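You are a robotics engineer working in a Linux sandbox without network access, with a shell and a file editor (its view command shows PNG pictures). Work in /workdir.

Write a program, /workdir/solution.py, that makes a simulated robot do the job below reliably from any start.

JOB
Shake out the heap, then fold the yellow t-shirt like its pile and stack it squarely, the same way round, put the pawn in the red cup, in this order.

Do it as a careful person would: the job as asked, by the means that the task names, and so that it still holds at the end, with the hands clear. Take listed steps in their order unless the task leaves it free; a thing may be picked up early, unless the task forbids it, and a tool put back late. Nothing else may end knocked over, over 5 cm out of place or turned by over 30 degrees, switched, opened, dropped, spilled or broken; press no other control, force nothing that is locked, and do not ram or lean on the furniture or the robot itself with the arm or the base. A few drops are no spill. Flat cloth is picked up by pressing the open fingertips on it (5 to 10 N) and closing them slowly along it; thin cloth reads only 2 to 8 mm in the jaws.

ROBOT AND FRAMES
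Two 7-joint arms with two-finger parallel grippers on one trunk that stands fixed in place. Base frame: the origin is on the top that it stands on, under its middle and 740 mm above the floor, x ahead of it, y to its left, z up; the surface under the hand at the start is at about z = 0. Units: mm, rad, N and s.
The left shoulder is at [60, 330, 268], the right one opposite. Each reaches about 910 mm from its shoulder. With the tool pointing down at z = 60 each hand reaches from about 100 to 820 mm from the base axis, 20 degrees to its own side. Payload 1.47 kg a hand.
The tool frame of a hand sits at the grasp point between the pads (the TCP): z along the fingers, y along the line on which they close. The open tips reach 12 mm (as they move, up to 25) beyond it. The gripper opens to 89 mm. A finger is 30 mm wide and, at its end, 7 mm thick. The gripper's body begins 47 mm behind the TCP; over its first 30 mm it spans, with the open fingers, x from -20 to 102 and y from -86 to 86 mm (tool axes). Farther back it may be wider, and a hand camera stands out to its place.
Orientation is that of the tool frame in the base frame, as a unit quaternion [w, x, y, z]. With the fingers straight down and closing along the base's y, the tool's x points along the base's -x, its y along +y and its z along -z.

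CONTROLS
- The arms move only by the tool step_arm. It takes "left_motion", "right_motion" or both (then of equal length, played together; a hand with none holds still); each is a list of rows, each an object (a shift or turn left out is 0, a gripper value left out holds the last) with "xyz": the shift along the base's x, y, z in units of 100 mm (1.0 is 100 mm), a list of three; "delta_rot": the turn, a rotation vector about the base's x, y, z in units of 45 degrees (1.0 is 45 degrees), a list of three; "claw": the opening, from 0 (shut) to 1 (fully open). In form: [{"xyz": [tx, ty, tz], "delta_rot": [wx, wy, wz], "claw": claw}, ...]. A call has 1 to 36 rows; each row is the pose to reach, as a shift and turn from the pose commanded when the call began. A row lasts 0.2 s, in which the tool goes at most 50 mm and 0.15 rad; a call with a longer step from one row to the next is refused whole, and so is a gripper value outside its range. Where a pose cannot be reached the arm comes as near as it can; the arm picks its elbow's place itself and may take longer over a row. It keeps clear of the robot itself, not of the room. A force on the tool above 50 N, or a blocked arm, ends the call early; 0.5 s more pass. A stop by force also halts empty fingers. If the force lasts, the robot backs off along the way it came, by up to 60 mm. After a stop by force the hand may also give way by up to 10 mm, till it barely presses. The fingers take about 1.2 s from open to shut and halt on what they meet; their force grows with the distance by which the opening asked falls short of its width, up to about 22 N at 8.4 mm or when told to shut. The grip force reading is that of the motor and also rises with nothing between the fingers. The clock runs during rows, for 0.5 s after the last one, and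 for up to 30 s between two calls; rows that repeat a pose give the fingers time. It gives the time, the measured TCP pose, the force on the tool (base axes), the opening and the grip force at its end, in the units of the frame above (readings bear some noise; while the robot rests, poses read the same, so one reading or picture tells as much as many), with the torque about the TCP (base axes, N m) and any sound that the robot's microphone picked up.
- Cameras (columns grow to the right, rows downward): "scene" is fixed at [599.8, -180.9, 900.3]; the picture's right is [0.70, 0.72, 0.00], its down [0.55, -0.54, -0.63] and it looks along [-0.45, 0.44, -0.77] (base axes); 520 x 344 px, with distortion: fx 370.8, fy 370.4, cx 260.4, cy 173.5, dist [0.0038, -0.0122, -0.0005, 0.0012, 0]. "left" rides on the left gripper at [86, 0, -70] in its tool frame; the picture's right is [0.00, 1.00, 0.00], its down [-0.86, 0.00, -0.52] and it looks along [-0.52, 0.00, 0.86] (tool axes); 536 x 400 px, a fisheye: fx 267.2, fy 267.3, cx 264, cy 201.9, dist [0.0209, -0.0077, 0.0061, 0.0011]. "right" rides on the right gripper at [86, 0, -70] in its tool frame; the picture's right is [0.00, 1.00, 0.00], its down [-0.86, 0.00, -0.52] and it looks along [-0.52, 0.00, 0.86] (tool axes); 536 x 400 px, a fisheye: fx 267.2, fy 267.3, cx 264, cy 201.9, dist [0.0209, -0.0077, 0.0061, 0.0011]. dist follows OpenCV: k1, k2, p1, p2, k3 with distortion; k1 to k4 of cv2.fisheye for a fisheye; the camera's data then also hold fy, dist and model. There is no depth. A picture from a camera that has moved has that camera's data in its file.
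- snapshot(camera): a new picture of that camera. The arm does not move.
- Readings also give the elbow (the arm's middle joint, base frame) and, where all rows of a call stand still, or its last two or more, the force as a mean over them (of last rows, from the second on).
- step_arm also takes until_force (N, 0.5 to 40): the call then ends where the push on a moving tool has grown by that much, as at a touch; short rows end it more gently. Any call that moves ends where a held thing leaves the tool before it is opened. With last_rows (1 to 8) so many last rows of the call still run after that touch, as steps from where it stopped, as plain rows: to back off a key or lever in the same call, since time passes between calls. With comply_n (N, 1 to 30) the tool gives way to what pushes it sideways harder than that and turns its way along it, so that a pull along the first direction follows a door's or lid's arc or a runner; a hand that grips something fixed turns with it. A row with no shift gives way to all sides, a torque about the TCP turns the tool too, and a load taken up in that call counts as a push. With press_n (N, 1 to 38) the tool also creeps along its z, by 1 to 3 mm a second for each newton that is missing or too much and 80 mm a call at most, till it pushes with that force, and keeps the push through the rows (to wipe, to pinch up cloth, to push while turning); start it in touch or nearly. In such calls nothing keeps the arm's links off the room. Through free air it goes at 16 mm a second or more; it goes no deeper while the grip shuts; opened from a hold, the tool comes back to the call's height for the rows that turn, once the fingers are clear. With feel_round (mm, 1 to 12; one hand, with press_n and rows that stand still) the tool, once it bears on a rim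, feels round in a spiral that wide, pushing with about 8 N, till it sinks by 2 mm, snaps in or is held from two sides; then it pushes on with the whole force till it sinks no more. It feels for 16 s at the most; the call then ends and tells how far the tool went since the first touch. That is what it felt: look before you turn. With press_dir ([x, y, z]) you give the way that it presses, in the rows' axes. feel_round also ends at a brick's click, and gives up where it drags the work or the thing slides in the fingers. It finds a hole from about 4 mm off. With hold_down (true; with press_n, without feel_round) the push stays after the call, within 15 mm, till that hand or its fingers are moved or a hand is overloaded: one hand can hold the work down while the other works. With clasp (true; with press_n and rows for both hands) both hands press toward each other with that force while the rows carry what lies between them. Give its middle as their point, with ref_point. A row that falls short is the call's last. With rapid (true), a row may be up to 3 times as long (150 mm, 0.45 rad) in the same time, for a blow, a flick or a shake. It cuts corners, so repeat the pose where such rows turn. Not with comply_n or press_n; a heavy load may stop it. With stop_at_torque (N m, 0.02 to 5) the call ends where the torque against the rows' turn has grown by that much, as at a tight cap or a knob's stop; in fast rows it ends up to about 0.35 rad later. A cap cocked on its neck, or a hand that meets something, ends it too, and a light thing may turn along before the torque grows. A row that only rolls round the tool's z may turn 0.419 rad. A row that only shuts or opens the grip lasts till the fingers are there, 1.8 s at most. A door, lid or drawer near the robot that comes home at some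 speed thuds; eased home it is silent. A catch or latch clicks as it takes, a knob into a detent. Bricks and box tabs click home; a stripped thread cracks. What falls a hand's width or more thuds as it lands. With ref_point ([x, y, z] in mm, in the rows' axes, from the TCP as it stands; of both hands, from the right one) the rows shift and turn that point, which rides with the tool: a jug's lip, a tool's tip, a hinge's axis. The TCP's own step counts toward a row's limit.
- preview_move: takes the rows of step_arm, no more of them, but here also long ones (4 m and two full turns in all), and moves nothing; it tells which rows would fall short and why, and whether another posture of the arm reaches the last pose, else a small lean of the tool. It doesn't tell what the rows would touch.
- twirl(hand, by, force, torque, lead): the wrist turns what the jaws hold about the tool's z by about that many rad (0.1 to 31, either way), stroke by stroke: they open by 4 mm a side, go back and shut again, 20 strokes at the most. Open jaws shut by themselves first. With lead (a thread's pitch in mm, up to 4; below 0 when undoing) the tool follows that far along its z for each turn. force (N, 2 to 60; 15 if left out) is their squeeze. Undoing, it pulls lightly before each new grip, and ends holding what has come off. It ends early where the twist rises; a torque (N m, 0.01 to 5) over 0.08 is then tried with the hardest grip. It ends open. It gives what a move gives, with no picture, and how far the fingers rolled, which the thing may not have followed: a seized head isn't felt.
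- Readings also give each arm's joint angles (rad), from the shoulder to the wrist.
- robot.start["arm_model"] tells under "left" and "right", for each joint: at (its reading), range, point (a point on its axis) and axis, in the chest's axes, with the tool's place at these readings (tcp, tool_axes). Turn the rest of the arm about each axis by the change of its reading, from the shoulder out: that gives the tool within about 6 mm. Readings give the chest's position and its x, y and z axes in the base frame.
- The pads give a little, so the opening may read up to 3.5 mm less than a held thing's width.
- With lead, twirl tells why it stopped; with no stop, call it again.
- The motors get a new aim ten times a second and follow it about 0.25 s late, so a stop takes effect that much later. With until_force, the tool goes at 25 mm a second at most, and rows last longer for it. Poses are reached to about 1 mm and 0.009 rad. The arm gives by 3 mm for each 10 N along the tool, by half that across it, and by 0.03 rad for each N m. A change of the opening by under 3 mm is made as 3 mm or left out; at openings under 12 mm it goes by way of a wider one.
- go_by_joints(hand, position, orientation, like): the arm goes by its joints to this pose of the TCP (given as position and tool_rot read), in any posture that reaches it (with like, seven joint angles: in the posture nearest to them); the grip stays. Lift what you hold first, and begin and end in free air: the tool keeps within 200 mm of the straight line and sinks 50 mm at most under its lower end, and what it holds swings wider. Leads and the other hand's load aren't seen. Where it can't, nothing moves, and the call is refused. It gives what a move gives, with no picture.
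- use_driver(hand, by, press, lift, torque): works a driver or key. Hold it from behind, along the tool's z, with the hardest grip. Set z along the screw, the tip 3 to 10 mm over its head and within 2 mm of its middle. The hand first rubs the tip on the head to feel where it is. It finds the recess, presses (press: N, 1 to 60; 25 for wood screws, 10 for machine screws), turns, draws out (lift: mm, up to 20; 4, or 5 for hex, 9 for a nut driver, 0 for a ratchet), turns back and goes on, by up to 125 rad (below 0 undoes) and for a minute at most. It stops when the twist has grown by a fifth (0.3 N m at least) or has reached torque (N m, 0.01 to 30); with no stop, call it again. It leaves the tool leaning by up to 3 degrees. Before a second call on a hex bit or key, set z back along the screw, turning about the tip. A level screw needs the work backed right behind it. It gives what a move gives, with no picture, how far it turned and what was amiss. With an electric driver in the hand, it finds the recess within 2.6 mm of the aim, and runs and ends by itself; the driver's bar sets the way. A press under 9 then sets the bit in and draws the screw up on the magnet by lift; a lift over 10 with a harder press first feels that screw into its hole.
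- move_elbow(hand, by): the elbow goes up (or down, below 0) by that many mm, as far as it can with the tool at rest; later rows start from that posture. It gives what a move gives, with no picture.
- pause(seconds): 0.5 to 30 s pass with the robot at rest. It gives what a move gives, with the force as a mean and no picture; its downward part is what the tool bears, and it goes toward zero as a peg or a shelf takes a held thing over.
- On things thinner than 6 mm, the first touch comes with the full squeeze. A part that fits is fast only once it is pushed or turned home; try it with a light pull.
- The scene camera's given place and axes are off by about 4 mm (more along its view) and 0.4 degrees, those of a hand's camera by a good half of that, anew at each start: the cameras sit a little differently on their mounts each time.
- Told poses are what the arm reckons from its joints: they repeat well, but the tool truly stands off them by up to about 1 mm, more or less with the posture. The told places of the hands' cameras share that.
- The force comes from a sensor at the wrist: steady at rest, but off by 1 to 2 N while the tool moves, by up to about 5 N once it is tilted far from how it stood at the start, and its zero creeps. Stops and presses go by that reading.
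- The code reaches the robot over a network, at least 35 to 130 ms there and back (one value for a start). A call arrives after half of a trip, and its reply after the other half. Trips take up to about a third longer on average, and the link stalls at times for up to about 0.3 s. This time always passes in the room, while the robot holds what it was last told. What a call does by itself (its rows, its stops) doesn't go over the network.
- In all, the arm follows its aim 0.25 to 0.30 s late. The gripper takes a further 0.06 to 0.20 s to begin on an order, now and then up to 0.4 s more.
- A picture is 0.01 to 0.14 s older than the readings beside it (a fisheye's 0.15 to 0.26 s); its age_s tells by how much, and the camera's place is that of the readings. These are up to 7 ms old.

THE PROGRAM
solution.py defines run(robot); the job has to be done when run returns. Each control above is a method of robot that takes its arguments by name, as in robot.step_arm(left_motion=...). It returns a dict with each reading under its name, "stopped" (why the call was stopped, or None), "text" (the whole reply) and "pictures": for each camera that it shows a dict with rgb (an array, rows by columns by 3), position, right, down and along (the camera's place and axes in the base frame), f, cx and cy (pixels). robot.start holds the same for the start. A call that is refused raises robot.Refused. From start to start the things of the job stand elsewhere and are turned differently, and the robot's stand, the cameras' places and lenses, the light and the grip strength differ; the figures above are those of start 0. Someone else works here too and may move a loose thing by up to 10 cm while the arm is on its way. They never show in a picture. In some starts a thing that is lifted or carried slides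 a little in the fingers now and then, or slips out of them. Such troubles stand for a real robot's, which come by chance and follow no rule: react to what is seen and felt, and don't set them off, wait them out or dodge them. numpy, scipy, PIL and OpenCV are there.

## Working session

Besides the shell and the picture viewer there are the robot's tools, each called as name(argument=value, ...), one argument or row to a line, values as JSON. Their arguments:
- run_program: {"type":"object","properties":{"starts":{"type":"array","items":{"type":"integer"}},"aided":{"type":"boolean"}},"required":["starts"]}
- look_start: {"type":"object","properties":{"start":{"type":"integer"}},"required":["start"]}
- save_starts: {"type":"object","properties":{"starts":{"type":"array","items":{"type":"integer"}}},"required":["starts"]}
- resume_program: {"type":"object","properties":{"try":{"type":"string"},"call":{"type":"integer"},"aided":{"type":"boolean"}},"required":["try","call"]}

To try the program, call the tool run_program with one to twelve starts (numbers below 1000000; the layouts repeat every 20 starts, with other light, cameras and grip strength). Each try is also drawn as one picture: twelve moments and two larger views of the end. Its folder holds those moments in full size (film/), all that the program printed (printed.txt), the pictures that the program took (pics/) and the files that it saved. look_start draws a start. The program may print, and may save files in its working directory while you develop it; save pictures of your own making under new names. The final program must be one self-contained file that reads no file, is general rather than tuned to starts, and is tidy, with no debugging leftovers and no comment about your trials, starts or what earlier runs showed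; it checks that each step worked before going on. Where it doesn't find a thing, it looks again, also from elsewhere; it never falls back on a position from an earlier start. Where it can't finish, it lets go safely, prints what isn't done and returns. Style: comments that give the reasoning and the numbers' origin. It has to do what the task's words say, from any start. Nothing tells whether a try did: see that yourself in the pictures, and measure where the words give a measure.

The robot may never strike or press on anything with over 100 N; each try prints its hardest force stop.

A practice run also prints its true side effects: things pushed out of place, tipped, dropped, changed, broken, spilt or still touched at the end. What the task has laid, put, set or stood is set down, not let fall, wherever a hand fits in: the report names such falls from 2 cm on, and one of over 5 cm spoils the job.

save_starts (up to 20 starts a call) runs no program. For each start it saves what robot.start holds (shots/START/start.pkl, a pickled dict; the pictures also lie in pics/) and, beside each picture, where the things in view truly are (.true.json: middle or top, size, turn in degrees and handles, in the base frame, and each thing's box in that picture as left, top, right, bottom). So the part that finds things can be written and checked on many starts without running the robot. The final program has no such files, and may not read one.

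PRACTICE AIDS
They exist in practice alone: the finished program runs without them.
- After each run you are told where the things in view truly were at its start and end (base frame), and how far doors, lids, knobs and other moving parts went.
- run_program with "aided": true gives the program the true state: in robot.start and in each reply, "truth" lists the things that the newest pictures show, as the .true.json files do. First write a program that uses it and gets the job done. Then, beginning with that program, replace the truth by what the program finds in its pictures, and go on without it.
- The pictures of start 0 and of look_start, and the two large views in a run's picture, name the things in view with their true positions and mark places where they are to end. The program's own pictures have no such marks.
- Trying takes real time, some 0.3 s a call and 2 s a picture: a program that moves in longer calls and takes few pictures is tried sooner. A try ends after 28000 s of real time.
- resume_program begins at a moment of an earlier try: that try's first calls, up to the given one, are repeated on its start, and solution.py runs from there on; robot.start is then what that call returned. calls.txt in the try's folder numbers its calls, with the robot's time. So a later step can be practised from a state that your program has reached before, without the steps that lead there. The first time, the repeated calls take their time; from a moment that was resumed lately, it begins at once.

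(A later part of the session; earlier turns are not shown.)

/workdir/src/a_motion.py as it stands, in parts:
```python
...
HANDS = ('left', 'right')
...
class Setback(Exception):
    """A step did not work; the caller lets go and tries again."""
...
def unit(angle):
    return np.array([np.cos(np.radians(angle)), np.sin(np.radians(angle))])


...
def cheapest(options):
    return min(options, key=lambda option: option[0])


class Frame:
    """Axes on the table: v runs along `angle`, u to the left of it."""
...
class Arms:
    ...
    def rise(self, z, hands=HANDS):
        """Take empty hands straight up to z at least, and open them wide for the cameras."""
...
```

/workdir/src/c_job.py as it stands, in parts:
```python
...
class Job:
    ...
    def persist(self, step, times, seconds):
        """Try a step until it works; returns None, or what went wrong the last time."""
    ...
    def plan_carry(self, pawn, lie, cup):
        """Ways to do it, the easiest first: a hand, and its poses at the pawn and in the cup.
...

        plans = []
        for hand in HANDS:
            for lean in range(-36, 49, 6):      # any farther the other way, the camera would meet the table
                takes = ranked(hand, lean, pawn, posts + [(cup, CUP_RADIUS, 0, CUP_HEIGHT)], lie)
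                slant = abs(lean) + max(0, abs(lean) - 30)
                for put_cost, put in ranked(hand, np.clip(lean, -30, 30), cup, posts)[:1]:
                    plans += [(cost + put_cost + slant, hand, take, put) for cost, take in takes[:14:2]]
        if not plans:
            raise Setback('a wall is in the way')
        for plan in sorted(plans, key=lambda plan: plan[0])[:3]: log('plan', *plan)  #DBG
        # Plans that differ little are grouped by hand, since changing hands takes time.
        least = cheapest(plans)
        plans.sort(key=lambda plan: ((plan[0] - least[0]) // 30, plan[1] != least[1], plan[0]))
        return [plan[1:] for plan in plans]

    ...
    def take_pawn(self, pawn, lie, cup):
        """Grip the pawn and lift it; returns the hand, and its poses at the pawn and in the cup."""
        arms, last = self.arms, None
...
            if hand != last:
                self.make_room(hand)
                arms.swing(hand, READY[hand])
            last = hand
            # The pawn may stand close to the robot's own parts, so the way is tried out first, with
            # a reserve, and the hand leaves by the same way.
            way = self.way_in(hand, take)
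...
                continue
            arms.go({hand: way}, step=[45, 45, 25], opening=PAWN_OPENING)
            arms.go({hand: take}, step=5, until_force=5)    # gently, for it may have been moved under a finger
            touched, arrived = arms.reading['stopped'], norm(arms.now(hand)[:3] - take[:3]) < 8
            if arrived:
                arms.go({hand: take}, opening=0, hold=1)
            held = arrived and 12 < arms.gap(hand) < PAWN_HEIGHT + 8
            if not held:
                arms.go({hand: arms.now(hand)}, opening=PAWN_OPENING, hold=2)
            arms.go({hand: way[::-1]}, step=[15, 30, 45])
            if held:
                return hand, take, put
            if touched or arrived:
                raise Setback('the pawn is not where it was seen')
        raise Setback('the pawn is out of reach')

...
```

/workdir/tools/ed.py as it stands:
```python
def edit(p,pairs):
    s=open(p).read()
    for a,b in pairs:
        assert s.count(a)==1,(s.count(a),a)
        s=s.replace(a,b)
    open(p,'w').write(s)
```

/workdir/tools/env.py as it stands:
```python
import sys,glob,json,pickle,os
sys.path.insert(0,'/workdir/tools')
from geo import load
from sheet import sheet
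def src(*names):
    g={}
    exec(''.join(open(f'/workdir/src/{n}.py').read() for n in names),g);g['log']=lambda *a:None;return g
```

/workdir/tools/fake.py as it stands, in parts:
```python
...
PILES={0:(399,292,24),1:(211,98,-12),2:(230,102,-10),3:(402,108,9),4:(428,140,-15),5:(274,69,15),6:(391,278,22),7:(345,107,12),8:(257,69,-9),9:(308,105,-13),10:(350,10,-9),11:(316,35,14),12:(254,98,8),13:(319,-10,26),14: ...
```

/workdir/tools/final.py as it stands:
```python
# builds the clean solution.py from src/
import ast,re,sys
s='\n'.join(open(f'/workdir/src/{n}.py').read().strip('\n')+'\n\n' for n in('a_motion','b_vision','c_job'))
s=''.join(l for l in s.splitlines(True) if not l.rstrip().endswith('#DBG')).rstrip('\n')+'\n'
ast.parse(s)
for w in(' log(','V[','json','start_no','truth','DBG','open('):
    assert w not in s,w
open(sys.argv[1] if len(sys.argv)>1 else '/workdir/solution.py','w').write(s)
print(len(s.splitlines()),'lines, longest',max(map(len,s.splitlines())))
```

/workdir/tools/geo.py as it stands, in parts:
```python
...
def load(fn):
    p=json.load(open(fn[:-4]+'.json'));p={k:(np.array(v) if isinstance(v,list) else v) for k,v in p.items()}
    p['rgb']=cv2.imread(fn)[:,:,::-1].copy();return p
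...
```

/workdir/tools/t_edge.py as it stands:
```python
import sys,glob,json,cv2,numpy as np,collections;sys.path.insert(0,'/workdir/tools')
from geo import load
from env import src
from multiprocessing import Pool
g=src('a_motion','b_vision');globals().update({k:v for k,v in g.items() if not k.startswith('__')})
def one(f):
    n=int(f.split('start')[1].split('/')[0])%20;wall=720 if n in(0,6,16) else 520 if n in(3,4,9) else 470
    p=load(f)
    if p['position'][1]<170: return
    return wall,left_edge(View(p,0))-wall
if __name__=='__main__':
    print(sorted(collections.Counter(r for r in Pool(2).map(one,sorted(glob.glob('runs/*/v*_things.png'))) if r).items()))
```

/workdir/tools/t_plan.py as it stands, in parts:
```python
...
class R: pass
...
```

```bash
cd /workdir; grep preview runs/041_start270/log.txt | sed 's/^\[[0-9]*\] preview //; s/short by.*//' | sort | uniq -c | sort -rn | head -20; sed -n '/preview/p' runs/041_start270/log.txt | head -50 | cut -c1-150; python3 - <<'E'
import sys;sys.argv=['x','src'];exec(open('tools/t_plan.py').read().split("if __name__")[0])
r=R();r.start=pickle.load(open('/workdir/shots/10/start.pkl','rb'));job=Job(r);job.arms.wall=680
job.pile=Frame(PILES[10][:2],PILES[10][2]);job.pile_size=np.array([168.,189]);job.pile_top=41
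P=job.plan_carry(np.array([163.,374]),None,np.array([355.,344]))
for h in HANDS: print(h,[(k,round(t[3]),round(t[4:]@unit(t[3]))) for k,(hh,t,p) in enumerate(P) if hh==h][:50])
print(r.start['arm_model']['left'])
E
```

```text
     44 right hand would fall short: row 2, 3, 4, 5 (row 2: the arm would meet the other arm; 
     30 right hand would fall short: row 2, 3, 4, 5 (row 2: the arm would meet the robot's body; 
     28 right hand would fall short: row 3, 4, 5 (row 3: the arm would meet the robot's body; 
     14 every row is in reach
     11 right hand would fall short: row 4, 5 (row 4: the arm would meet the robot's body; 
     10 left hand would fall short: row 2, 3, 4, 5 (row 2: the arm would meet the robot's body; 
      6 left hand would fall short: row 5 (row 5: the arm would meet the robot's body; 
      6 left hand would fall short: row 4, 5 (row 4: the arm would meet the robot's body; 
      4 right hand would fall short: row 5 (row 5: the arm would meet the robot's body; 
      2 left hand would fall short: row 3, 4, 5 (row 3: the arm would meet the robot's body; 
      1 right hand would fall short: row 2, 5 (row 2: the arm is stretched; 
      1 right hand would fall short: row 2, 3, 4, 5 (row 2: the arm is stretched; 
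      1 right hand would fall short: row 2 (row 2: the arm is stretched; 
[15] preview right hand would fall short: row 3, 4, 5 (row 3: the arm would meet the robot's body; short by 5.0 mm and 0.0 rad; no clear postur
[16] preview every row is in reach
[17] preview right hand would fall short: row 3, 4, 5 (row 3: the arm would meet the robot's body; short by 14.0 mm and 0.0 rad; no clear postu
[18] preview right hand would fall short: row 3, 4, 5 (row 3: the arm would meet the robot's body; short by 8.0 mm and 0.0 rad; no clear postur
[19] preview right hand would fall short: row 3, 4, 5 (row 3: the arm would meet the robot's body; short by 6.0 mm and 0.0 rad; no clear postur
[20] preview right hand would fall short: row 4, 5 (row 4: the arm would meet the robot's body; short by 28.0 mm and 0.0 rad; no clear posture 
[21] preview right hand would fall short: row 4, 5 (row 4: the arm would meet the robot's body; short by 39.0 mm and 0.0 rad; no clear posture 
[22] preview right hand would fall short: row 4, 5 (row 4: the arm would meet the robot's body; short by 24.0 mm and 0.0 rad; no clear posture 
[23] preview right hand would fall short: row 3, 4, 5 (row 3: the arm would meet the robot's body; short by 50.0 mm and 0.0 rad; no clear postu
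[24] preview right hand would fall short: row 4, 5 (row 4: the arm would meet the robot's body; short by 40.0 mm and 0.0 rad; no clear posture 
[25] preview right hand would fall short: row 3, 4, 5 (row 3: the arm would meet the robot's body; short by 16.0 mm and 0.0 rad; no clear postu
[26] preview right hand would fall short: row 3, 4, 5 (row 3: the arm would meet the robot's body; short by 9.0 mm and 0.0 rad; no clear postur
[27] preview right hand would fall short: row 5 (row 5: the arm would meet the robot's body; short by 13.0 mm and 0.0 rad; no clear posture rea
[28] preview right hand would fall short: row 3, 4, 5 (row 3: the arm would meet the robot's body; short by 12.0 mm and 0.0 rad; no clear postu
[29] preview right hand would fall short: row 2, 3, 4, 5 (row 2: the arm would meet the other arm; short by 60.0 mm and 0.175 rad; no clear pos
[30] preview right hand would fall short: row 3, 4, 5 (row 3: the arm would meet the robot's body; short by 14.0 mm and 0.0 rad; no clear postu
[31] preview right hand would fall short: row 4, 5 (row 4: the arm would meet the robot's body; short by 25.0 mm and 0.0 rad; no clear posture 
[32] preview right hand would fall short: row 4, 5 (row 4: the arm would meet the robot's body; short by 52.0 mm and 0.0 rad; no clear posture 
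[33] preview right hand would fall short: row 3, 4, 5 (row 3: the arm would meet the robot's body; short by 20.0 mm and 0.0 rad; no clear postu
[34] preview right hand would fall short: row 3, 4, 5 (row 3: the arm would meet the robot's body; short by 13.0 mm and 0.0 rad; no clear postu
[35] preview right hand would fall short: row 4, 5 (row 4: the arm would meet the robot's body; short by 21.0 mm and 0.0 rad; no clear posture 
[36] preview right hand would fall short: row 5 (row 5: the arm would meet the robot's body; short by 13.0 mm and 0.0 rad; no clear posture rea
[37] preview right hand would fall short: row 2, 3, 4, 5 (row 2: the arm would meet the robot's body; short by 8.0 mm and 0.017 rad; no clear p
[38] preview right hand would fall short: row 3, 4, 5 (row 3: the arm would meet the robot's body; short by 20.0 mm and 0.0 rad; no clear postu
[39] preview right hand would fall short: row 2, 3, 4, 5 (row 2: the arm would meet the robot's body; short by 17.0 mm and 0.035 rad; no clear 
[40] preview right hand would fall short: row 3, 4, 5 (row 3: the arm would meet the robot's body; short by 48.0 mm and 0.0 rad; no clear postu
[41] preview right hand would fall short: row 3, 4, 5 (row 3: the arm would meet the robot's body; short by 20.0 mm and 0.0 rad; no clear postu
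[42] preview right hand would fall short: row 4, 5 (row 4: the arm would meet the robot's body; short by 20.0 mm and 0.0 rad; no clear posture 
[43] preview right hand would fall short: row 2, 3, 4, 5 (row 2: the arm would meet the robot's body; short by 15.0 mm and 0.07 rad; no clear p
[44] preview right hand would fall short: row 2, 3, 4, 5 (row 2: the arm would meet the robot's body; short by 17.0 mm and 0.035 rad; no clear 
[45] preview right hand would fall short: row 3, 4, 5 (row 3: the arm would meet the robot's body; short by 51.0 mm and 0.0 rad; no clear postu
[46] preview right hand would fall short: row 2, 3, 4, 5 (row 2: the arm would meet the robot's body; short by 7.0 mm and 0.035 rad; no clear p
[47] preview right hand would fall short: row 2, 3, 4, 5 (row 2: the arm would meet the robot's body; short by 26.0 mm and 0.035 rad; no clear 
[48] preview right hand would fall short: row 3, 4, 5 (row 3: the arm would meet the robot's body; short by 19.0 mm and 0.0 rad; no clear postu
[49] preview right hand would fall short: row 2, 3, 4, 5 (row 2: the arm would meet the other arm; short by 22.0 mm and 0.087 rad; no clear pos
[50] preview right hand would fall short: row 2, 3, 4, 5 (row 2: the arm would meet the other arm; short by 63.0 mm and 0.227 rad; no clear pos
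[51] preview right hand would fall short: row 3, 4, 5 (row 3: the arm would meet the robot's body; short by 50.0 mm and 0.0 rad; no clear postu
[52] preview right hand would fall short: row 3, 4, 5 (row 3: the arm would meet the robot's body; short by 40.0 mm and 0.0 rad; no clear postu
[53] preview right hand would fall short: row 2, 3, 4, 5 (row 2: the arm would meet the other arm; short by 39.0 mm and 0.07 rad; no clear post
[54] preview right hand would fall short: row 2 (row 2: the arm is stretched; short by 20.0 mm and 0.035 rad; another posture of the arm reache
[55] preview right hand would fall short: row 2, 3, 4, 5 (row 2: the arm would meet the robot's body; short by 43.0 mm and 0.052 rad; no clear 
[56] preview right hand would fall short: row 2, 3, 4, 5 (row 2: the arm would meet the other arm; short by 52.0 mm and 0.017 rad; no clear pos
[57] preview right hand would fall short: row 2, 3, 4, 5 (row 2: the arm would meet the other arm; short by 46.0 mm and 0.052 rad; no clear pos
[58] preview right hand would fall short: row 2, 5 (row 2: the arm is stretched; short by 9.0 mm and 0.035 rad; no clear posture reaches the la
[59] preview right hand would fall short: row 2, 3, 4, 5 (row 2: the arm would meet the other arm; short by 86.0 mm and 0.035 rad; no clear pos
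[60] preview right hand would fall short: row 2, 3, 4, 5 (row 2: the arm would meet the other arm; short by 55.0 mm and 0.07 rad; no clear post
[61] preview right hand would fall short: row 2, 3, 4, 5 (row 2: the arm is stretched; short by 29.0 mm and 0.105 rad; no clear posture reaches
[62] preview every row is in reach
[63] preview every row is in reach
[64] preview every row is in reach
left [(13, -15, -36), (14, -15, -30), (39, 165, 36), (40, 165, 42), (41, 165, 30), (42, -15, -24), (43, 150, 48), (44, 135, 48), (63, 165, 24), (83, -15, -18), (102, 165, 18), (110, 165, 12), (111, -15, -12), (118, 165, 6), (119, -15, -6), (120, 150, 6), (121, -30, -6), (122, 15, -6), (123, 180, 6), (124, -90, 6), (125, -15, 0), (126, -45, -6), (127, -120, 0), (128, -105, 0), (129, 150, 0), (130, 45, 0), (131, -75, 6), (132, 120, 6), (133, 30, 0), (134, -90, 0), (135, -60, 6), (136, -75, -6), (137, 165, -6), (138, 150, -6), (139, -45, 12), (140, 0, 42), (141, 180, -12), (142, 0, 18), (143, 180, -18), (144, -15, 12), (145, 0, 24), (146, 180, -24), (147, 30, 12), (148, 195, -12), (149, 210, -12), (150, -180, -12), (151, -180, -18), (152, -180, -24), (153, -180, -30), (154, -180, -36)]
right [(0, 150, 12), (1, 150, 18), (2, -30, -18), (3, -30, -30), (4, -30, -24), (5, -30, -36), (6, 135, 12), (7, 150, 24), (8, 135, 18), (9, 135, 30), (10, -15, -30), (11, -45, -24), (12, 150, 6), (15, -45, -18), (16, 165, 24), (17, 135, 36), (18, 120, 30), (19, -30, -12), (20, 150, 42), (21, -15, -36), (22, 105, 30), (23, 120, 36), (24, 105, 24), (25, -45, -12), (26, 120, 42), (27, 150, 48), (28, -75, -24), (29, 135, 6), (30, 105, 36), (31, -75, -30), (32, 105, 18), (33, 120, 48), (34, -75, -18), (35, 180, 12), (36, -75, -36), (37, 105, 42), (38, 120, 6), (45, 0, -12), (46, 75, 42), (47, 45, 6), (48, 75, 36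), (49, 165, 48), (50, 45, 12), (51, 75, 30), (52, 180, 18), (53, 0, 12), (54, 90, 48), (55, 60, 12), (56, 75, 6), (57, 75, 24)]
{'at': [0.34226, -0.46461, -0.07976, 2.08165, -0.03543, 1.52385, -2.86915], 'range': [[-3.05433, 3.05433], [-2.02458, 2.05949], [-3.05433, 3.05433], [-0.05236, 3.15905], [-3.05433, 3.05433], [-1.65806, 3.10669], [-3.05433, 3.05433]], 'point': [[60.0, 330.0, 0.0], [60.0, 330.0, 0.0], [-63.7, 374.1, 262.0], [-18.2, 362.3, 285.4], [315.6, 271.9, 346.5], [315.6, 271.9, 346.5], [388.7, 251.4, 249.5]], 'axis': [[0.0, 0.0, -1.0], [0.3356, 0.942, 0.0], [0.4221, -0.1504, -0.894], [0.2674, 0.9629, -0.0357], [-0.962, 0.2689, 0.0475], [0.2691, 0.9631, -0.0004], [0.0005, 0.0003, 1.0]], 'slides': [False, False, False, False, False, False, False], 'tcp': [388.6, 251.4, 99.7], 'tool_axes': [[-1.0, 0.0, 0.0005], [0.0, 1.0, -0.0003], [-0.0005, -0.0003, -1.0]]}
```

```bash
cd /workdir; python3 - <<'E'
import sys;sys.path.insert(0,'tools')
from ed import edit
edit('src/c_job.py',[
("""        for hand, take, put in self.plan_carry(pawn, lie, cup)[:120]:
""","""        # Close by the arms' columns no hand may fit; the pads are wide enough to aim 10 mm farther out.
        plans = (plan for aim in (pawn, pawn + (10, 0)) for plan in self.plan_carry(aim, lie, cup)[:60])
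        for hand, take, put in plans:
"""),
("""        if not plans:
            raise Setback('a wall is in the way')
""",""),
("""        least = cheapest(plans)
        plans.sort(key=lambda plan: ((plan[0] - least[0]) // 30, plan[1] != least[1], plan[0]))
""","""        least = min(plans, key=lambda plan: plan[0], default=None)
        plans.sort(key=lambda plan: ((plan[0] - least[0]) // 30, plan[1] != least[1], plan[0]))
"""),
])
E
cat > src/steep.py <<'E'

def run(robot):
    job=Job(robot);arms=job.arms
    job.persist(job.survey,2,100)
    k=int(robot.start['right_position'][0])%3
    plan=job.plan_carry
    if job.pile.origin[1]<20 and job.pile.origin[0]>335:      # layout 10: pretend to have seen it wrongly
        find=job.find_pawn_and_cup
        def wrong():
            p,c=find()
            return (p and (p[0]+(-7,7),p[1])),c
        job.find_pawn_and_cup=wrong
    else:
        job.plan_carry=lambda *a:[p for p in plan(*a) if round(p[1][4:]@unit(p[1][3]))==(48,-36,48)[k]]
    print(k,job.persist(job.do_pawn,3,300))
    arms.rise(200)
E
python3 tools/mk.py src/a_motion.py src/b_vision.py src/v3.py src/c_job.py src/steep.py
```

```text
(no output)
```

run_program(
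  starts=[270,290,275,271,272,278,263,269],
)

```text
start 270: the program ran to its end; ended at 116 s after 122 calls; force stops 0; side effects: none; picture: runs/042_start270/film.png
truly, at the start (base frame, mm): yellow t-shirt middle [319.0, -237.0, 35.0], its own corners (two of the hem, then the upper outer ends) [[418.0, -219.0, 2.0], [331.0, -200.0, 2.0], [241.0, -174.0, 6.0], [357.0, -329.0, 1.0]], the middle of its top edge [223.0, -274.0, 8.0], 22% lying open; pawn middle [170.0, 366.0, 23.0], turned -97.0 degrees; red cup middle [354.0, 343.0, 29.0], turned -96.0 degrees; folded yellow t-shirt middle [350.0, 10.0, 30.0], turned -99.0 degrees; folded yellow t-shirt middle [342.0, 4.0, 10.0], turned -101.0 degrees
truly, at the end (base frame, mm): yellow t-shirt middle [319.0, -237.0, 35.0], its own corners (two of the hem, then the upper outer ends) [[418.0, -219.0, 2.0], [331.0, -200.0, 2.0], [241.0, -174.0, 6.0], [357.0, -329.0, 1.0]], the middle of its top edge [223.0, -274.0, 8.0], 22% lying open; pawn middle [356.0, 349.0, 16.0], turned -30.0 degrees; red cup middle [351.0, 344.0, 29.0], turned -97.0 degrees; folded yellow t-shirt middle [350.0, 10.0, 30.0], turned -99.0 degrees; folded yellow t-shirt middle [342.0, 4.0, 10.0], turned -101.0 degrees
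2 None

start 290: the program ran to its end; ended at 57 s after 40 calls; force stops 0; side effects: none; picture: runs/042_start290/film.png
truly, at the start (base frame, mm): yellow t-shirt middle [319.0, -237.0, 35.0], its own corners (two of the hem, then the upper outer ends) [[418.0, -219.0, 2.0], [331.0, -200.0, 2.0], [241.0, -174.0, 6.0], [357.0, -329.0, 1.0]], the middle of its top edge [223.0, -274.0, 8.0], 22% lying open; pawn middle [170.0, 366.0, 23.0], turned -97.0 degrees; red cup middle [354.0, 344.0, 29.0], turned -96.0 degrees; folded yellow t-shirt middle [350.0, 10.0, 30.0], turned -98.0 degrees; folded yellow t-shirt middle [342.0, 4.0, 10.0], turned -101.0 degrees
truly, at the end (base frame, mm): yellow t-shirt middle [319.0, -237.0, 35.0], its own corners (two of the hem, then the upper outer ends) [[418.0, -219.0, 2.0], [331.0, -200.0, 2.0], [241.0, -174.0, 6.0], [357.0, -329.0, 1.0]], the middle of its top edge [223.0, -274.0, 8.0], 22% lying open; pawn middle [350.0, 351.0, 27.0], turned -126.0 degrees; red cup middle [355.0, 344.0, 29.0], turned -96.0 degrees; folded yellow t-shirt middle [350.0, 10.0, 30.0], turned -98.0 degrees; folded yellow t-shirt middle [342.0, 4.0, 10.0], turned -101.0 degrees
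1 None

start 275: the program ran to its end; ended at 49 s after 27 calls; force stops 0; side effects: none; picture: runs/042_start275/film.png
truly, at the start (base frame, mm): yellow t-shirt middle [321.0, -243.0, 35.0], its own corners (two of the hem, then the upper outer ends) [[222.0, -261.0, 2.0], [309.0, -280.0, 2.0], [399.0, -306.0, 6.0], [283.0, -151.0, 1.0]], the middle of its top edge [417.0, -206.0, 8.0], 23% lying open; pawn middle [294.0, 263.0, 23.0], turned -55.0 degrees; red cup middle [340.0, 356.0, 29.0], turned -99.0 degrees; folded yellow t-shirt middle [296.0, 102.0, 30.0], turned -87.0 degrees; folded yellow t-shirt middle [291.0, 95.0, 10.0], turned -90.0 degrees
truly, at the end (base frame, mm): yellow t-shirt middle [321.0, -243.0, 35.0], its own corners (two of the hem, then the upper outer ends) [[222.0, -261.0, 2.0], [309.0, -280.0, 2.0], [399.0, -306.0, 6.0], [283.0, -151.0, 1.0]], the middle of its top edge [417.0, -206.0, 8.0], 23% lying open; pawn middle [336.0, 342.0, 27.0], turned -71.0 degrees; red cup middle [340.0, 354.0, 29.0], turned -102.0 degrees; folded yellow t-shirt middle [296.0, 102.0, 30.0], turned -87.0 degrees; folded yellow t-shirt middle [291.0, 95.0, 10.0], turned -90.0 degrees
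2 None

start 271: the program ran to its end; ended at 52 s after 29 calls; force stops 0; side effects: none; picture: runs/042_start271/film.png
truly, at the start (base frame, mm): yellow t-shirt middle [321.0, -243.0, 35.0], its own corners (two of the hem, then the upper outer ends) [[222.0, -261.0, 2.0], [309.0, -280.0, 2.0], [399.0, -306.0, 6.0], [283.0, -151.0, 1.0]], the middle of its top edge [417.0, -206.0, 8.0], 23% lying open; pawn middle [194.0, 232.0, 23.0], turned -128.0 degrees; red cup middle [344.0, 313.0, 29.0], turned -59.0 degrees; folded yellow t-shirt middle [316.0, 35.0, 30.0], turned -76.0 degrees; folded yellow t-shirt middle [312.0, 30.0, 10.0], turned -79.0 degrees
truly, at the end (base frame, mm): yellow t-shirt middle [321.0, -243.0, 35.0], its own corners (two of the hem, then the upper outer ends) [[222.0, -261.0, 2.0], [309.0, -280.0, 2.0], [399.0, -306.0, 6.0], [283.0, -151.0, 1.0]], the middle of its top edge [417.0, -206.0, 8.0], 23% lying open; pawn middle [341.0, 318.0, 27.0], turned -172.0 degrees; red cup middle [344.0, 313.0, 29.0], turned -59.0 degrees; folded yellow t-shirt middle [316.0, 35.0, 30.0], turned -76.0 degrees; folded yellow t-shirt middle [312.0, 30.0, 10.0], turned -79.0 degrees
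1 None

start 272: the program ran to its end; ended at 78 s after 43 calls; force stops 0; side effects: none; picture: runs/042_start272/film.png
truly, at the start (base frame, mm): yellow t-shirt middle [319.0, -237.0, 35.0], its own corners (two of the hem, then the upper outer ends) [[418.0, -219.0, 2.0], [331.0, -200.0, 2.0], [241.0, -174.0, 6.0], [357.0, -329.0, 1.0]], the middle of its top edge [223.0, -274.0, 8.0], 22% lying open; pawn middle [220.0, 234.0, 23.0], turned -55.0 degrees; red cup middle [367.0, 291.0, 29.0], turned -116.0 degrees; folded yellow t-shirt middle [253.0, 98.0, 30.0], turned -82.0 degrees; folded yellow t-shirt middle [249.0, 93.0, 10.0], turned -85.0 degrees
truly, at the end (base frame, mm): yellow t-shirt middle [319.0, -237.0, 35.0], its own corners (two of the hem, then the upper outer ends) [[418.0, -219.0, 2.0], [331.0, -200.0, 2.0], [241.0, -174.0, 6.0], [357.0, -329.0, 1.0]], the middle of its top edge [223.0, -274.0, 8.0], 22% lying open; pawn middle [365.0, 280.0, 27.0], turned -103.0 degrees; red cup middle [367.0, 287.0, 29.0], turned -113.0 degrees; folded yellow t-shirt middle [253.0, 98.0, 30.0], turned -82.0 degrees; folded yellow t-shirt middle [249.0, 93.0, 10.0], turned -85.0 degrees
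2 None

start 278: the program ran to its end; ended at 47 s after 28 calls; force stops 0; side effects: none; picture: runs/042_start278/film.png
truly, at the start (base frame, mm): yellow t-shirt middle [321.0, -243.0, 35.0], its own corners (two of the hem, then the upper outer ends) [[222.0, -261.0, 2.0], [309.0, -280.0, 2.0], [399.0, -306.0, 6.0], [283.0, -151.0, 1.0]], the middle of its top edge [417.0, -206.0, 8.0], 23% lying open; pawn middle [196.0, 256.0, 23.0], turned -109.0 degrees; red cup middle [388.0, 244.0, 29.0], turned -120.0 degrees; folded yellow t-shirt middle [192.0, 109.0, 30.0], turned -94.0 degrees; folded yellow t-shirt middle [186.0, 102.0, 10.0], turned -97.0 degrees
truly, at the end (base frame, mm): yellow t-shirt middle [321.0, -243.0, 35.0], its own corners (two of the hem, then the upper outer ends) [[222.0, -261.0, 2.0], [309.0, -280.0, 2.0], [399.0, -306.0, 6.0], [283.0, -151.0, 1.0]], the middle of its top edge [417.0, -206.0, 8.0], 23% lying open; pawn middle [380.0, 247.0, 27.0], turned -137.0 degrees; red cup middle [388.0, 244.0, 29.0], turned -120.0 degrees; folded yellow t-shirt middle [192.0, 109.0, 30.0], turned -94.0 degrees; folded yellow t-shirt middle [186.0, 102.0, 10.0], turned -97.0 degrees; folded green shorts middle [246.0, -587.0, 23.0], turned -89.0 degrees; folded green shorts middle [233.0, -597.0, 7.0], turned -91.0 degrees
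1 None

start 263: the program ran to its end; ended at 51 s after 27 calls; force stops 0; side effects: none; picture: runs/042_start263/film.png
truly, at the start (base frame, mm): yellow t-shirt middle [369.0, -187.0, 35.0], its own corners (two of the hem, then the upper outer ends) [[468.0, -169.0, 2.0], [381.0, -150.0, 2.0], [291.0, -124.0, 6.0], [407.0, -279.0, 1.0]], the middle of its top edge [273.0, -224.0, 8.0], 22% lying open; pawn middle [210.0, 421.0, 23.0], turned -114.0 degrees; red cup middle [336.0, 450.0, 29.0], turned -84.0 degrees; folded yellow t-shirt middle [402.0, 108.0, 30.0], turned -81.0 degrees; folded yellow t-shirt middle [397.0, 104.0, 10.0], turned -84.0 degrees
truly, at the end (base frame, mm): yellow t-shirt middle [369.0, -187.0, 35.0], its own corners (two of the hem, then the upper outer ends) [[468.0, -169.0, 2.0], [381.0, -150.0, 2.0], [291.0, -124.0, 6.0], [407.0, -279.0, 1.0]], the middle of its top edge [273.0, -224.0, 8.0], 22% lying open; pawn middle [334.0, 444.0, 27.0], turned -129.0 degrees; red cup middle [336.0, 450.0, 29.0], turned -84.0 degrees; folded yellow t-shirt middle [402.0, 108.0, 30.0], turned -81.0 degrees; folded yellow t-shirt middle [397.0, 104.0, 10.0], turned -84.0 degrees; folded green shorts middle [296.0, -537.0, 23.0], turned -89.0 degrees; folded green shorts middle [283.0, -547.0, 7.0], turned -91.0 degrees
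0 None

start 269: the program ran to its end; ended at 51 s after 27 calls; force stops 0; side effects: none; picture: runs/042_start269/film.png
truly, at the start (base frame, mm): yellow t-shirt middle [371.0, -193.0, 35.0], its own corners (two of the hem, then the upper outer ends) [[272.0, -211.0, 2.0], [359.0, -230.0, 2.0], [449.0, -256.0, 6.0], [333.0, -101.0, 1.0]], the middle of its top edge [467.0, -156.0, 8.0], 23% lying open; pawn middle [186.0, 430.0, 23.0], turned -53.0 degrees; red cup middle [319.0, 421.0, 29.0], turned -99.0 degrees; folded yellow t-shirt middle [308.0, 105.0, 30.0], turned -103.0 degrees; folded yellow t-shirt middle [298.0, 99.0, 10.0], turned -106.0 degrees
truly, at the end (base frame, mm): yellow t-shirt middle [371.0, -193.0, 35.0], its own corners (two of the hem, then the upper outer ends) [[272.0, -211.0, 2.0], [359.0, -230.0, 2.0], [449.0, -256.0, 6.0], [333.0, -101.0, 1.0]], the middle of its top edge [467.0, -156.0, 8.0], 23% lying open; pawn middle [315.0, 409.0, 27.0], turned -115.0 degrees; red cup middle [319.0, 421.0, 29.0], turned -100.0 degrees; folded yellow t-shirt middle [308.0, 105.0, 30.0], turned -103.0 degrees; folded yellow t-shirt middle [298.0, 99.0, 10.0], turned -106.0 degrees
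2 None
```

```bash
cd /workdir; for d in runs/042_*; do echo $d previews $(grep -c preview $d/log.txt); grep -E "^things|SETBACK|^down" $d/log.txt | cut -c1-120; grep take_pawn $d/log.txt | sed -n 3p | cut -c1-130; done
```

```text
runs/042_start263 previews 1
things (array([212.2       , 422.69411765]), None) [337, 453] free 504.0
down 7.58
[16] t=32.1 r=37 take_pawn L[209, 428, 24, 120, -24, 41] F[0, 0, 0] o=24.0 q=[-0.3, -0.1, 0.5, 2.9, -0.7, 1.0, 2.9]  
runs/042_start269 previews 1
things (array([185.38916256, 432.15763547]), None) [317, 422] free 502.0
down 8.44
[16] t=31.5 r=36 take_pawn R[181, 436, 25, 135, -34, 34] F[1, 1, 1] o=23.7 q=[1.0, 1.2, 0.5, 1.1, 0.5, 0.7, -1.6]  
runs/042_start270 previews 74
things (array([163.06666667, 373.78666667]), None) [355, 345] free 455.0
SETBACK stopped in row 13 (right hand): the held thing left the tool; the commanded pose is now the measured one
things (array([337.64356436, 227.26732673]), -150.79876785953758) [355, 344] free 455.0
down 4.82
[98] t=66.7 r=185 take_pawn R[173, 373, 18, -15, -23, 6] F[-1, 0, 0] o=23.5 q=[1.2, 1.2, 0.2, 0.8, 0.3, 1.2, 1.4]  
runs/042_start271 previews 1
things (array([194.01282051, 230.30769231]), None) [345, 312] free 455.1
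down 6.34
[18] t=33.1 r=39 take_pawn R[192, 230, 22, 0, -36, 0] F[0, 0, 0] o=23.9 q=[1.0, 0.8, 0.2, 1.5, 0.5, 1.2, 0.9]  
runs/042_start272 previews 2
things (array([222.546875, 236.59375 ]), None) [368, 292] free 455.1
SETBACK the pawn is not where it was seen
things (array([258.95495495, 321.90990991]), None) [369, 292] free 455.1
down 9.2
[18] t=32.4 r=40 take_pawn R[226, 241, 24, 45, 34, 34] F[0, -1, 1] o=0.0 q=[1.0, 0.5, 0.4, 2.1, -2.0, 0.6, 2.3]  
runs/042_start275 previews 1
things (array([296.63157895, 264.58947368]), None) [342, 357] free 454.9
down 7.65
[16] t=31.5 r=37 take_pawn R[296, 271, 24, 90, 0, 48] F[0, 0, 0] o=24.1 q=[0.9, 0.6, 0.3, 1.9, 2.1, 0.2, -2.5]  
runs/042_start278 previews 1
things (array([195.97202797, 256.72727273]), None) [387, 246] free 455.1
down 5.64
[17] t=29.8 r=41 take_pawn L[194, 256, 21, 15, -35, -9] F[1, 1, 1] o=24.0 q=[0.1, -0.1, 0.1, 2.8, 0.3, 1.0, 0.2]  
runs/042_start290 previews 11
things (array([168.53424658, 374.04109589]), None) [357, 345] free 455.0
down 4.18
[29] t=36.2 r=66 take_pawn R[169, 374, 20, -15, -29, 8] F[0, 0, 0] o=23.7 q=[1.2, 1.2, 0.2, 0.8, 0.3, 1.2, 1.4]  
```

```bash
cd /workdir; python3 tools/final.py; python3 -m pyflakes solution.py 2>/dev/null; diff dev/final_036.py solution.py
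```

```text
1603 lines, longest 120
30a31
> MARGIN = 12.0                           # kept to the walls: about twice the error in seeing them
33a35,37
> # The same with the tips and knuckles of fingers that are well open.
> OPEN_HULL = np.vstack([HULL, [[x, side * y, z] for x in (-FINGER, FINGER) for side in (-1, 1)
>                               for y, z in ((39, 0), (80, -70))]])
39a44,47
> class Knock(Setback):
>     """An arm was stopped by something in its way."""
> 
> 
136,137c144,145
<         # A pale wall to the left can't be told from the table, so the arms keep to where the left
<         # one stands at the start, and later to where things are seen to stand.
---
>         # Until the wall to the left has been seen, the arms keep to where the left one stands at the
>         # start, and to where things are seen to stand.
171c179
<         far, left = (p[:3] + tool.apply(HULL)).max(0)[:2]
---
>         far, left = p[0] + tool.apply(HULL)[:, 0].max(), p[1] + tool.apply(OPEN_HULL)[:, 1].max()
175c183
<         return (far - (self.wall - 12), max(left, self.shoulder[hand][1] + arm_left) - self.free_y,
---
>         return (far - (self.wall - MARGIN), max(left, self.shoulder[hand][1] + arm_left) - self.free_y,
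181a190,193
>     def intrusion(self, hand, p):
>         """How far a pose gets into the margin to a wall."""
>         return max(self.excess(hand, p)[:2])
> 
183,184c195,196
<         """Refuse a pose that uses up the whole margin to a wall."""
<         if max(self.excess(hand, p)[:2]) > max(12, 2 + max(self.excess(hand, self.now(hand))[:2])):
---
>         """Refuse a pose that uses up the whole margin, unless the hand already stands as near."""
>         if self.intrusion(hand, p) > max(MARGIN, 2 + self.intrusion(hand, self.now(hand))):
232c244
<     def row(self, hand, p):
---
>     def row(self, hand, p, opening):
237c249
<                 'claw': float(np.clip(self.opening[hand] / WIDE, 0, 1))}
---
>                 'claw': float(np.clip(opening / WIDE, 0, 1))}
239c251
<     def reaches(self, hand, poses):
---
>     def reaches(self, hand, poses, opening):
241c253
<         reply = self.robot.preview_move(**{hand + '_motion': [self.row(hand, p) for p in poses]})
---
>         reply = self.robot.preview_move(**{hand + '_motion': [self.row(hand, p, opening) for p in poses]})
256c268
<                     rows.append(self.row(hand, p))
---
>                     rows.append(self.row(hand, p, self.opening[hand]))
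274c286
<                 raise Setback(stopped)
---
>                 raise (Setback if 'left the tool' in stopped else Knock)(stopped)
338c350
<             raise Setback(self.reading['stopped'])
---
>             raise Knock(self.reading['stopped'])
378c390
< PAWN_WIDTH, PAWN_HEIGHT, CUP_HEIGHT = 24.0, 46.0, 58.0
---
> PAWN_WIDTH, PAWN_HEIGHT, CUP_RADIUS, CUP_HEIGHT = 24.0, 46.0, 46.0, 58.0
539a552,564
> def left_edge(view):
>     """The y at which the table ends on the left, for a view at its height; -inf if that does not show.
> 
>     The wall there is as pale as the table, but the shaded gap between them is darker by 20 % or more
>     within 8 mm, all along a straight line. On the table no such line reaches 4 %.
>     """
>     rows = (GRID[:, 0, 0] > 150) & (GRID[:, 0, 0] < 600)
>     light, seen = view.rgb[rows].mean(2), morph(view.seen, cv2.MORPH_ERODE, 12)[rows, 2:-2]
>     drops = np.median(seen * (1 - light[:, 4:] / light[:, :-4]), axis=0)
>     y = GRID[0, 2:-2, 1]
>     return min(y[(drops > 0.15) & (y > view.eye[1])], default=-np.inf)
> 
> 
937c962
<         end = self.arms.reading['time_s'] + seconds
---
>         end, knocks = self.arms.reading['time_s'] + seconds, 0
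942a968
>                 knocks += isinstance(setback, Knock)
944c970
<             if self.arms.reading['time_s'] > end:
---
>             if self.arms.reading['time_s'] > end or knocks == 2:    # a third go would knock again
1370c1396
<         """The print must show squarely over the pile's, and no cloth reach far beyond the pile's edges."""
---
>         """The print must show squarely in the middle, over the pile's, and no cloth may stick out."""
1383c1409,1410
<         if (np.abs(pile.local(kite.origin) - (0, -3)) > (17, 20)).any() or abs(wrap(kite.angle - pile.angle)) > 9:
---
>         kite_at = pile.local(kite.origin)
>         if (np.abs(kite_at - (0, -3)) > (17, 20)).any() or abs(wrap(kite.angle - pile.angle)) > 9:
1384a1412,1418
>         # A corner may stand out of the stack's own edges by 15 mm, of which one cell is kept in hand.
>         low, high = np.median([[extent(pile, stack, v=at, band=5), extent(pile, stack, u=at, band=5)]
>                                for at in range(-60, 61, 10)], axis=0).T
>         if max(*(low - local.min(0)), *(local.max(0) - high)) > 13:
>             raise Setback('a corner of the shirt sticks out')
>         if abs(kite_at[0] - (low[0] + high[0]) / 2) > 12:
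>             raise Setback('the collar is not in the middle')
1405a1440,1441
>             if hand_for(spot) == 'left':
>                 self.arms.free_y = max(self.arms.free_y, left_edge(View(view.picture, 0)) - MARGIN)
1410a1447
>                     self.arms.free_y = max(self.arms.free_y, middle[1] + CUP_RADIUS - MARGIN)
1412d1448
<                     self.arms.free_y = max(self.arms.free_y, middle[1] + 55)
1422c1458,1460
<         Both have the same lean about the closing line, so that the pawn stands in the cup as it did before.
---
>         Both have the same lean about the closing line, so that the pawn stands in the cup as it did
>         before. The cup admits 30 degrees; a pawn in a corner is taken with up to 18 more, and rights
>         itself when it is let go, since it topples only at 27.
1425c1463,1464
<         arms.free_y = max(arms.free_y, pawn[1] + 60, cup[1] + 55)
---
>         # The pawn may stand right by a wall: only a finger's width goes beyond it, the hand leans away.
>         arms.free_y = max(arms.free_y, pawn[1] + FINGER + 5 - MARGIN)
1430,1431d1468
<         fingers = [[x, y, z] for x in (-FINGER, FINGER) for y, z in ((-39, 0), (39, 0), (-80, -70), (80, -70))]
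<         points = np.vstack([HULL, fingers])
1437,1438c1474,1479
<                 p = pose(xy, low + FINGER * np.sin(np.radians(abs(lean))), yaw, lean * unit(yaw))
<                 at = p[:3] + rotation(p).apply(points)
---
>                 past = (lean - np.clip(lean, -30, 30)) / 3 * unit(yaw)     # or only the pads' corners would grip
>                 p = pose(xy + past, low + FINGER * np.sin(np.radians(abs(lean))), yaw, lean * unit(yaw))
>                 way = [p] + ([peering(p, CUP_HEIGHT), placed(p, z=CLEAR)] if xy is cup else [backed(p, 100)])
>                 if any(arms.intrusion(hand, q) > MARGIN for q in way):
>                     continue
>                 at = p[:3] + rotation(p).apply(OPEN_HULL)
1441,1442c1482
<                 way = [peering(p, CUP_HEIGHT), placed(p, z=CLEAR)] if xy is cup else [backed(p, 100)]
<                 strain = 2 * max(arms.strain(hand, q) for q in [p] + way)
---
>                 strain = 2 * max(arms.strain(hand, q) for q in way)
1450,1453c1490,1494
<             for lean in range(-30, 31, 6):
<                 put = ranked(hand, lean, cup, posts)[0]
<                 takes = ranked(hand, lean, pawn, posts + [(cup, 46, 0, CUP_HEIGHT)], lie)
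<                 plans += [(cost + put[0] + abs(lean), hand, take, put[1]) for cost, take in takes[:14:2]]
---
>             for lean in range(-36, 49, 6):      # any farther the other way, the camera would meet the table
>                 takes = ranked(hand, lean, pawn, posts + [(cup, CUP_RADIUS, 0, CUP_HEIGHT)], lie)
>                 slant = abs(lean) + max(0, abs(lean) - 30)
>                 for put_cost, put in ranked(hand, np.clip(lean, -30, 30), cup, posts)[:1]:
>                     plans += [(cost + put_cost + slant, hand, take, put) for cost, take in takes[:14:2]]
1455c1496
<         least = cheapest(plans)
---
>         least = min(plans, key=lambda plan: plan[0], default=None)
1467c1508,1510
<         for hand, take, put in self.plan_carry(pawn, lie, cup)[:80]:
---
>         # Close by the arms' columns no hand may fit; the pads are wide enough to aim 10 mm farther out.
>         plans = (plan for aim in (pawn, pawn + (10, 0)) for plan in self.plan_carry(aim, lie, cup)[:60])
>         for hand, take, put in plans:
1475c1518
<             if not arms.reaches(hand, way + [take, backed(take, -12)]):
---
>             if not arms.reaches(hand, way + [take, backed(take, -12)], PAWN_OPENING):
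```

```bash
cd /workdir; python3 - <<'E'
import json,glob,collections
D=collections.defaultdict(set)
for f in glob.glob('runs/*/pics/000_left.json'):
    n=int(f.split('start')[1].split('/')[0])
    if n%20 in(0,6,16): D[n%20].add((n,round(json.load(open(f))['position'][1])))
for k in D: print(k,sorted(D[k]))
E
sed -i "s#sorted(glob.glob('runs/\*/v\*_things.png'))#sorted(f for k in ('pile','placed','spread','take_off_pile') for f in glob.glob(f'runs/0[23]*/v*_{k}.png') if json.load(open(f[:-3]+'json'))['position'][1]>180)#" tools/t_edge.py; python3 tools/t_edge.py
```

```text
16 [(16, 624), (36, 624), (76, 624), (116, 624), (216, 624), (236, 624), (256, 623), (276, 624)]
0 [(0, 624), (20, 624), (60, 624), (100, 624), (120, 624), (220, 624), (240, 443), (260, 624), (280, 624)]
6 [(6, 624), (26, 624), (66, 624), (106, 624), (206, 623), (226, 624), (246, 624), (266, 624)]
[((720, -inf), 9), ((720, np.float64(-12.0)), 2), ((720, np.float64(-10.0)), 12), ((720, np.float64(-8.0)), 11), ((720, np.float64(-6.0)), 4), ((720, np.float64(-4.0)), 8), ((720, np.float64(-2.0)), 11), ((720, np.float64(0.0)), 20), ((720, np.float64(2.0)), 9)]
```

```bash
cd /workdir; cut -c1-200 runs/035_start240/log.txt | head -24; cat runs/035_start240/printed.txt; cat runs/035_start243/printed.txt; grep SETBACK runs/035_start243/log.txt
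```

```text
START 3 {'limit': 0, 'slimit': 200, 'pawn': 1}
[1] t=2.0 r=2 survey L[338, 363, 345, 180, 0, 0] F[0, 0, 0] o=88.8 q=[-0.7, -0.7, 0.4, 2.2, 0.2, 1.6, 2.7]  
[2] t=6.0 r=5 swing R[440, -220, 407, 0, 14, 0] F[0, 0, 0] o=88.8 q=[0.3, -0.4, 0.0, 2.0, -0.1, 1.4, 0.3]  
[3] snap right survey {'own_corners': [[468, 31, 2], [381, 50, 2], [291, 76, 6], [407, -79, 1]], 'neck': [273, -24, 8], 'top_z': 121, 'lies_open': 0.22}
[4] t=10.6 r=14 swing L[570, 334, 470, 0, 30, 0] F[0, 0, 0] o=88.8 q=[-0.1, -0.3, 0.0, 1.8, 0.0, 1.1, -0.0]  
[5] t=13.5 r=17 swing R[269, 120, 268, 0, 14, 0] F[0, 0, -1] o=88.8 q=[1.1, -0.0, 0.1, 1.9, -0.2, 1.2, 1.3]  
[6] snap right pile {'own_corners': [[468, 31, 2], [381, 50, 2], [291, 76, 6], [407, -79, 1]], 'neck': [273, -24, 8], 'top_z': 121, 'lies_open': 0.22}
[7] t=17.4 r=23 swing R[431, -400, 300, 0, 0, 0] F[0, 0, 0] o=88.8 q=[-0.2, -0.3, -0.0, 2.1, -0.0, 1.4, -0.2]  
[8] t=19.4 r=25 swing L[346, 311, 267, -20, 13, -5] F[0, 0, 0] o=88.8 q=[-0.6, -1.0, 0.4, 2.6, 0.5, 1.3, -0.8]  
[9] snap left pile {'own_corners': [[468, 31, 2], [381, 50, 2], [291, 76, 6], [407, -79, 1]], 'neck': [273, -24, 8], 'top_z': 121, 'lies_open': 0.22}
ROOM left [346, 201, 267, -20, 13, -5] [-296, 130, -334, -121, -150]
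SETBACK a wall is in the way
[10] t=21.9 r=30 put_down L[347, 311, 268, -20, 13, -5] F[0, 0, 0] o=39.7 q=[-0.6, -1.0, 0.4, 2.6, 0.5, 1.3, -0.8] R[431, -400, 300, 0, 0, 0] F[0, 0, -1] o=40.0 q=[-0.2, -0.3, -0.0, 2.1, -0.0, 1.4, -0
[11] t=23.6 r=32 rise L[347, 311, 267, -20, 13, -5] F[0, 0, 0] o=88.8 q=[-0.6, -1.0, 0.4, 2.6, 0.5, 1.3, -0.8] R[431, -400, 300, 0, 0, 0] F[0, 0, 0] o=88.3 q=[-0.2, -0.3, -0.0, 2.1, -0.0, 1.4, -0.2]  
[12] t=24.8 r=33 swing L[274, 321, 337, -20, 13, -5] F[0, 0, 0] o=88.8 q=[-0.5, -1.2, 0.2, 2.5, 0.3, 1.6, -0.8]  
[13] snap left things {'own_corners': [[468, 31, 2], [381, 50, 2], [291, 76, 6], [407, -79, 1]], 'neck': [273, -24, 8], 'top_z': 121, 'lies_open': 0.22}
[14] t=27.0 r=37 swing L[229, 593, 337, 0, 14, 0] F[0, 0, 0] o=88.8 q=[-1.1, -0.7, -0.0, 2.3, 0.2, 1.4, -1.2]  
[15] snap left things {'own_corners': [[468, 31, 2], [381, 50, 2], [291, 76, 6], [407, -79, 1]], 'neck': [273, -24, 8], 'top_z': 121, 'lies_open': 0.22}
things (array([218.784, 607.808]), None) [341, 623]
plan 1.39 left [219, 608, 13, 30, 0, 0] [341, 623, 13, 30, 0, 0]
plan 2.29 left [219, 608, 13, 0, 0, 0] [341, 623, 13, 30, 0, 0]
plan 3.18 left [219, 608, 13, 150, 0, 0] [341, 623, 13, 30, 0, 0]
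[16] t=30.3 r=44 swing L[400, 325, 200, 0, 0, 0] F[0, 0, 0] o=88.8 q=[0.0, -0.4, 0.0, 2.5, -0.0, 1.1, 0.0]  
[17] preview every row is in reach
Not done: the yellow t-shirt is not neatly stacked on its pile (a wall is in the way).
Not done: the yellow t-shirt is not neatly stacked on its pile (time).
SETBACK time
```

```bash
cd /workdir; python3 - <<'E'
exec(open('tools/t_edge.py').read().split("if __name__")[0])
for f in sorted(f for k in ('pile','placed','spread','take_off_pile') for f in glob.glob(f'runs/0[23]*/v*_{k}.png') if json.load(open(f[:-3]+'json'))['position'][1]>180):
    r=one(f)
    if r[1]<-100: print(f,np.round(load(f)['position']))
E
```

```text
runs/021_start6/v009_pile.png [390. 271. 380.]
runs/022_start6/v009_pile.png [391. 271. 380.]
runs/023_start6/v009_pile.png [391. 272. 380.]
runs/023_start6/v100_pile.png [391. 277. 380.]
runs/025_start20/v011_find_pile.png [404. 180. 380.]
runs/031_start60/v008_pile.png [401. 183. 380.]
runs/033_start220/v011_pile.png [402. 183. 379.]
runs/033_start236/v011_pile.png [396. 196. 380.]
runs/039_start260/v011_pile.png [397. 180. 380.]
```

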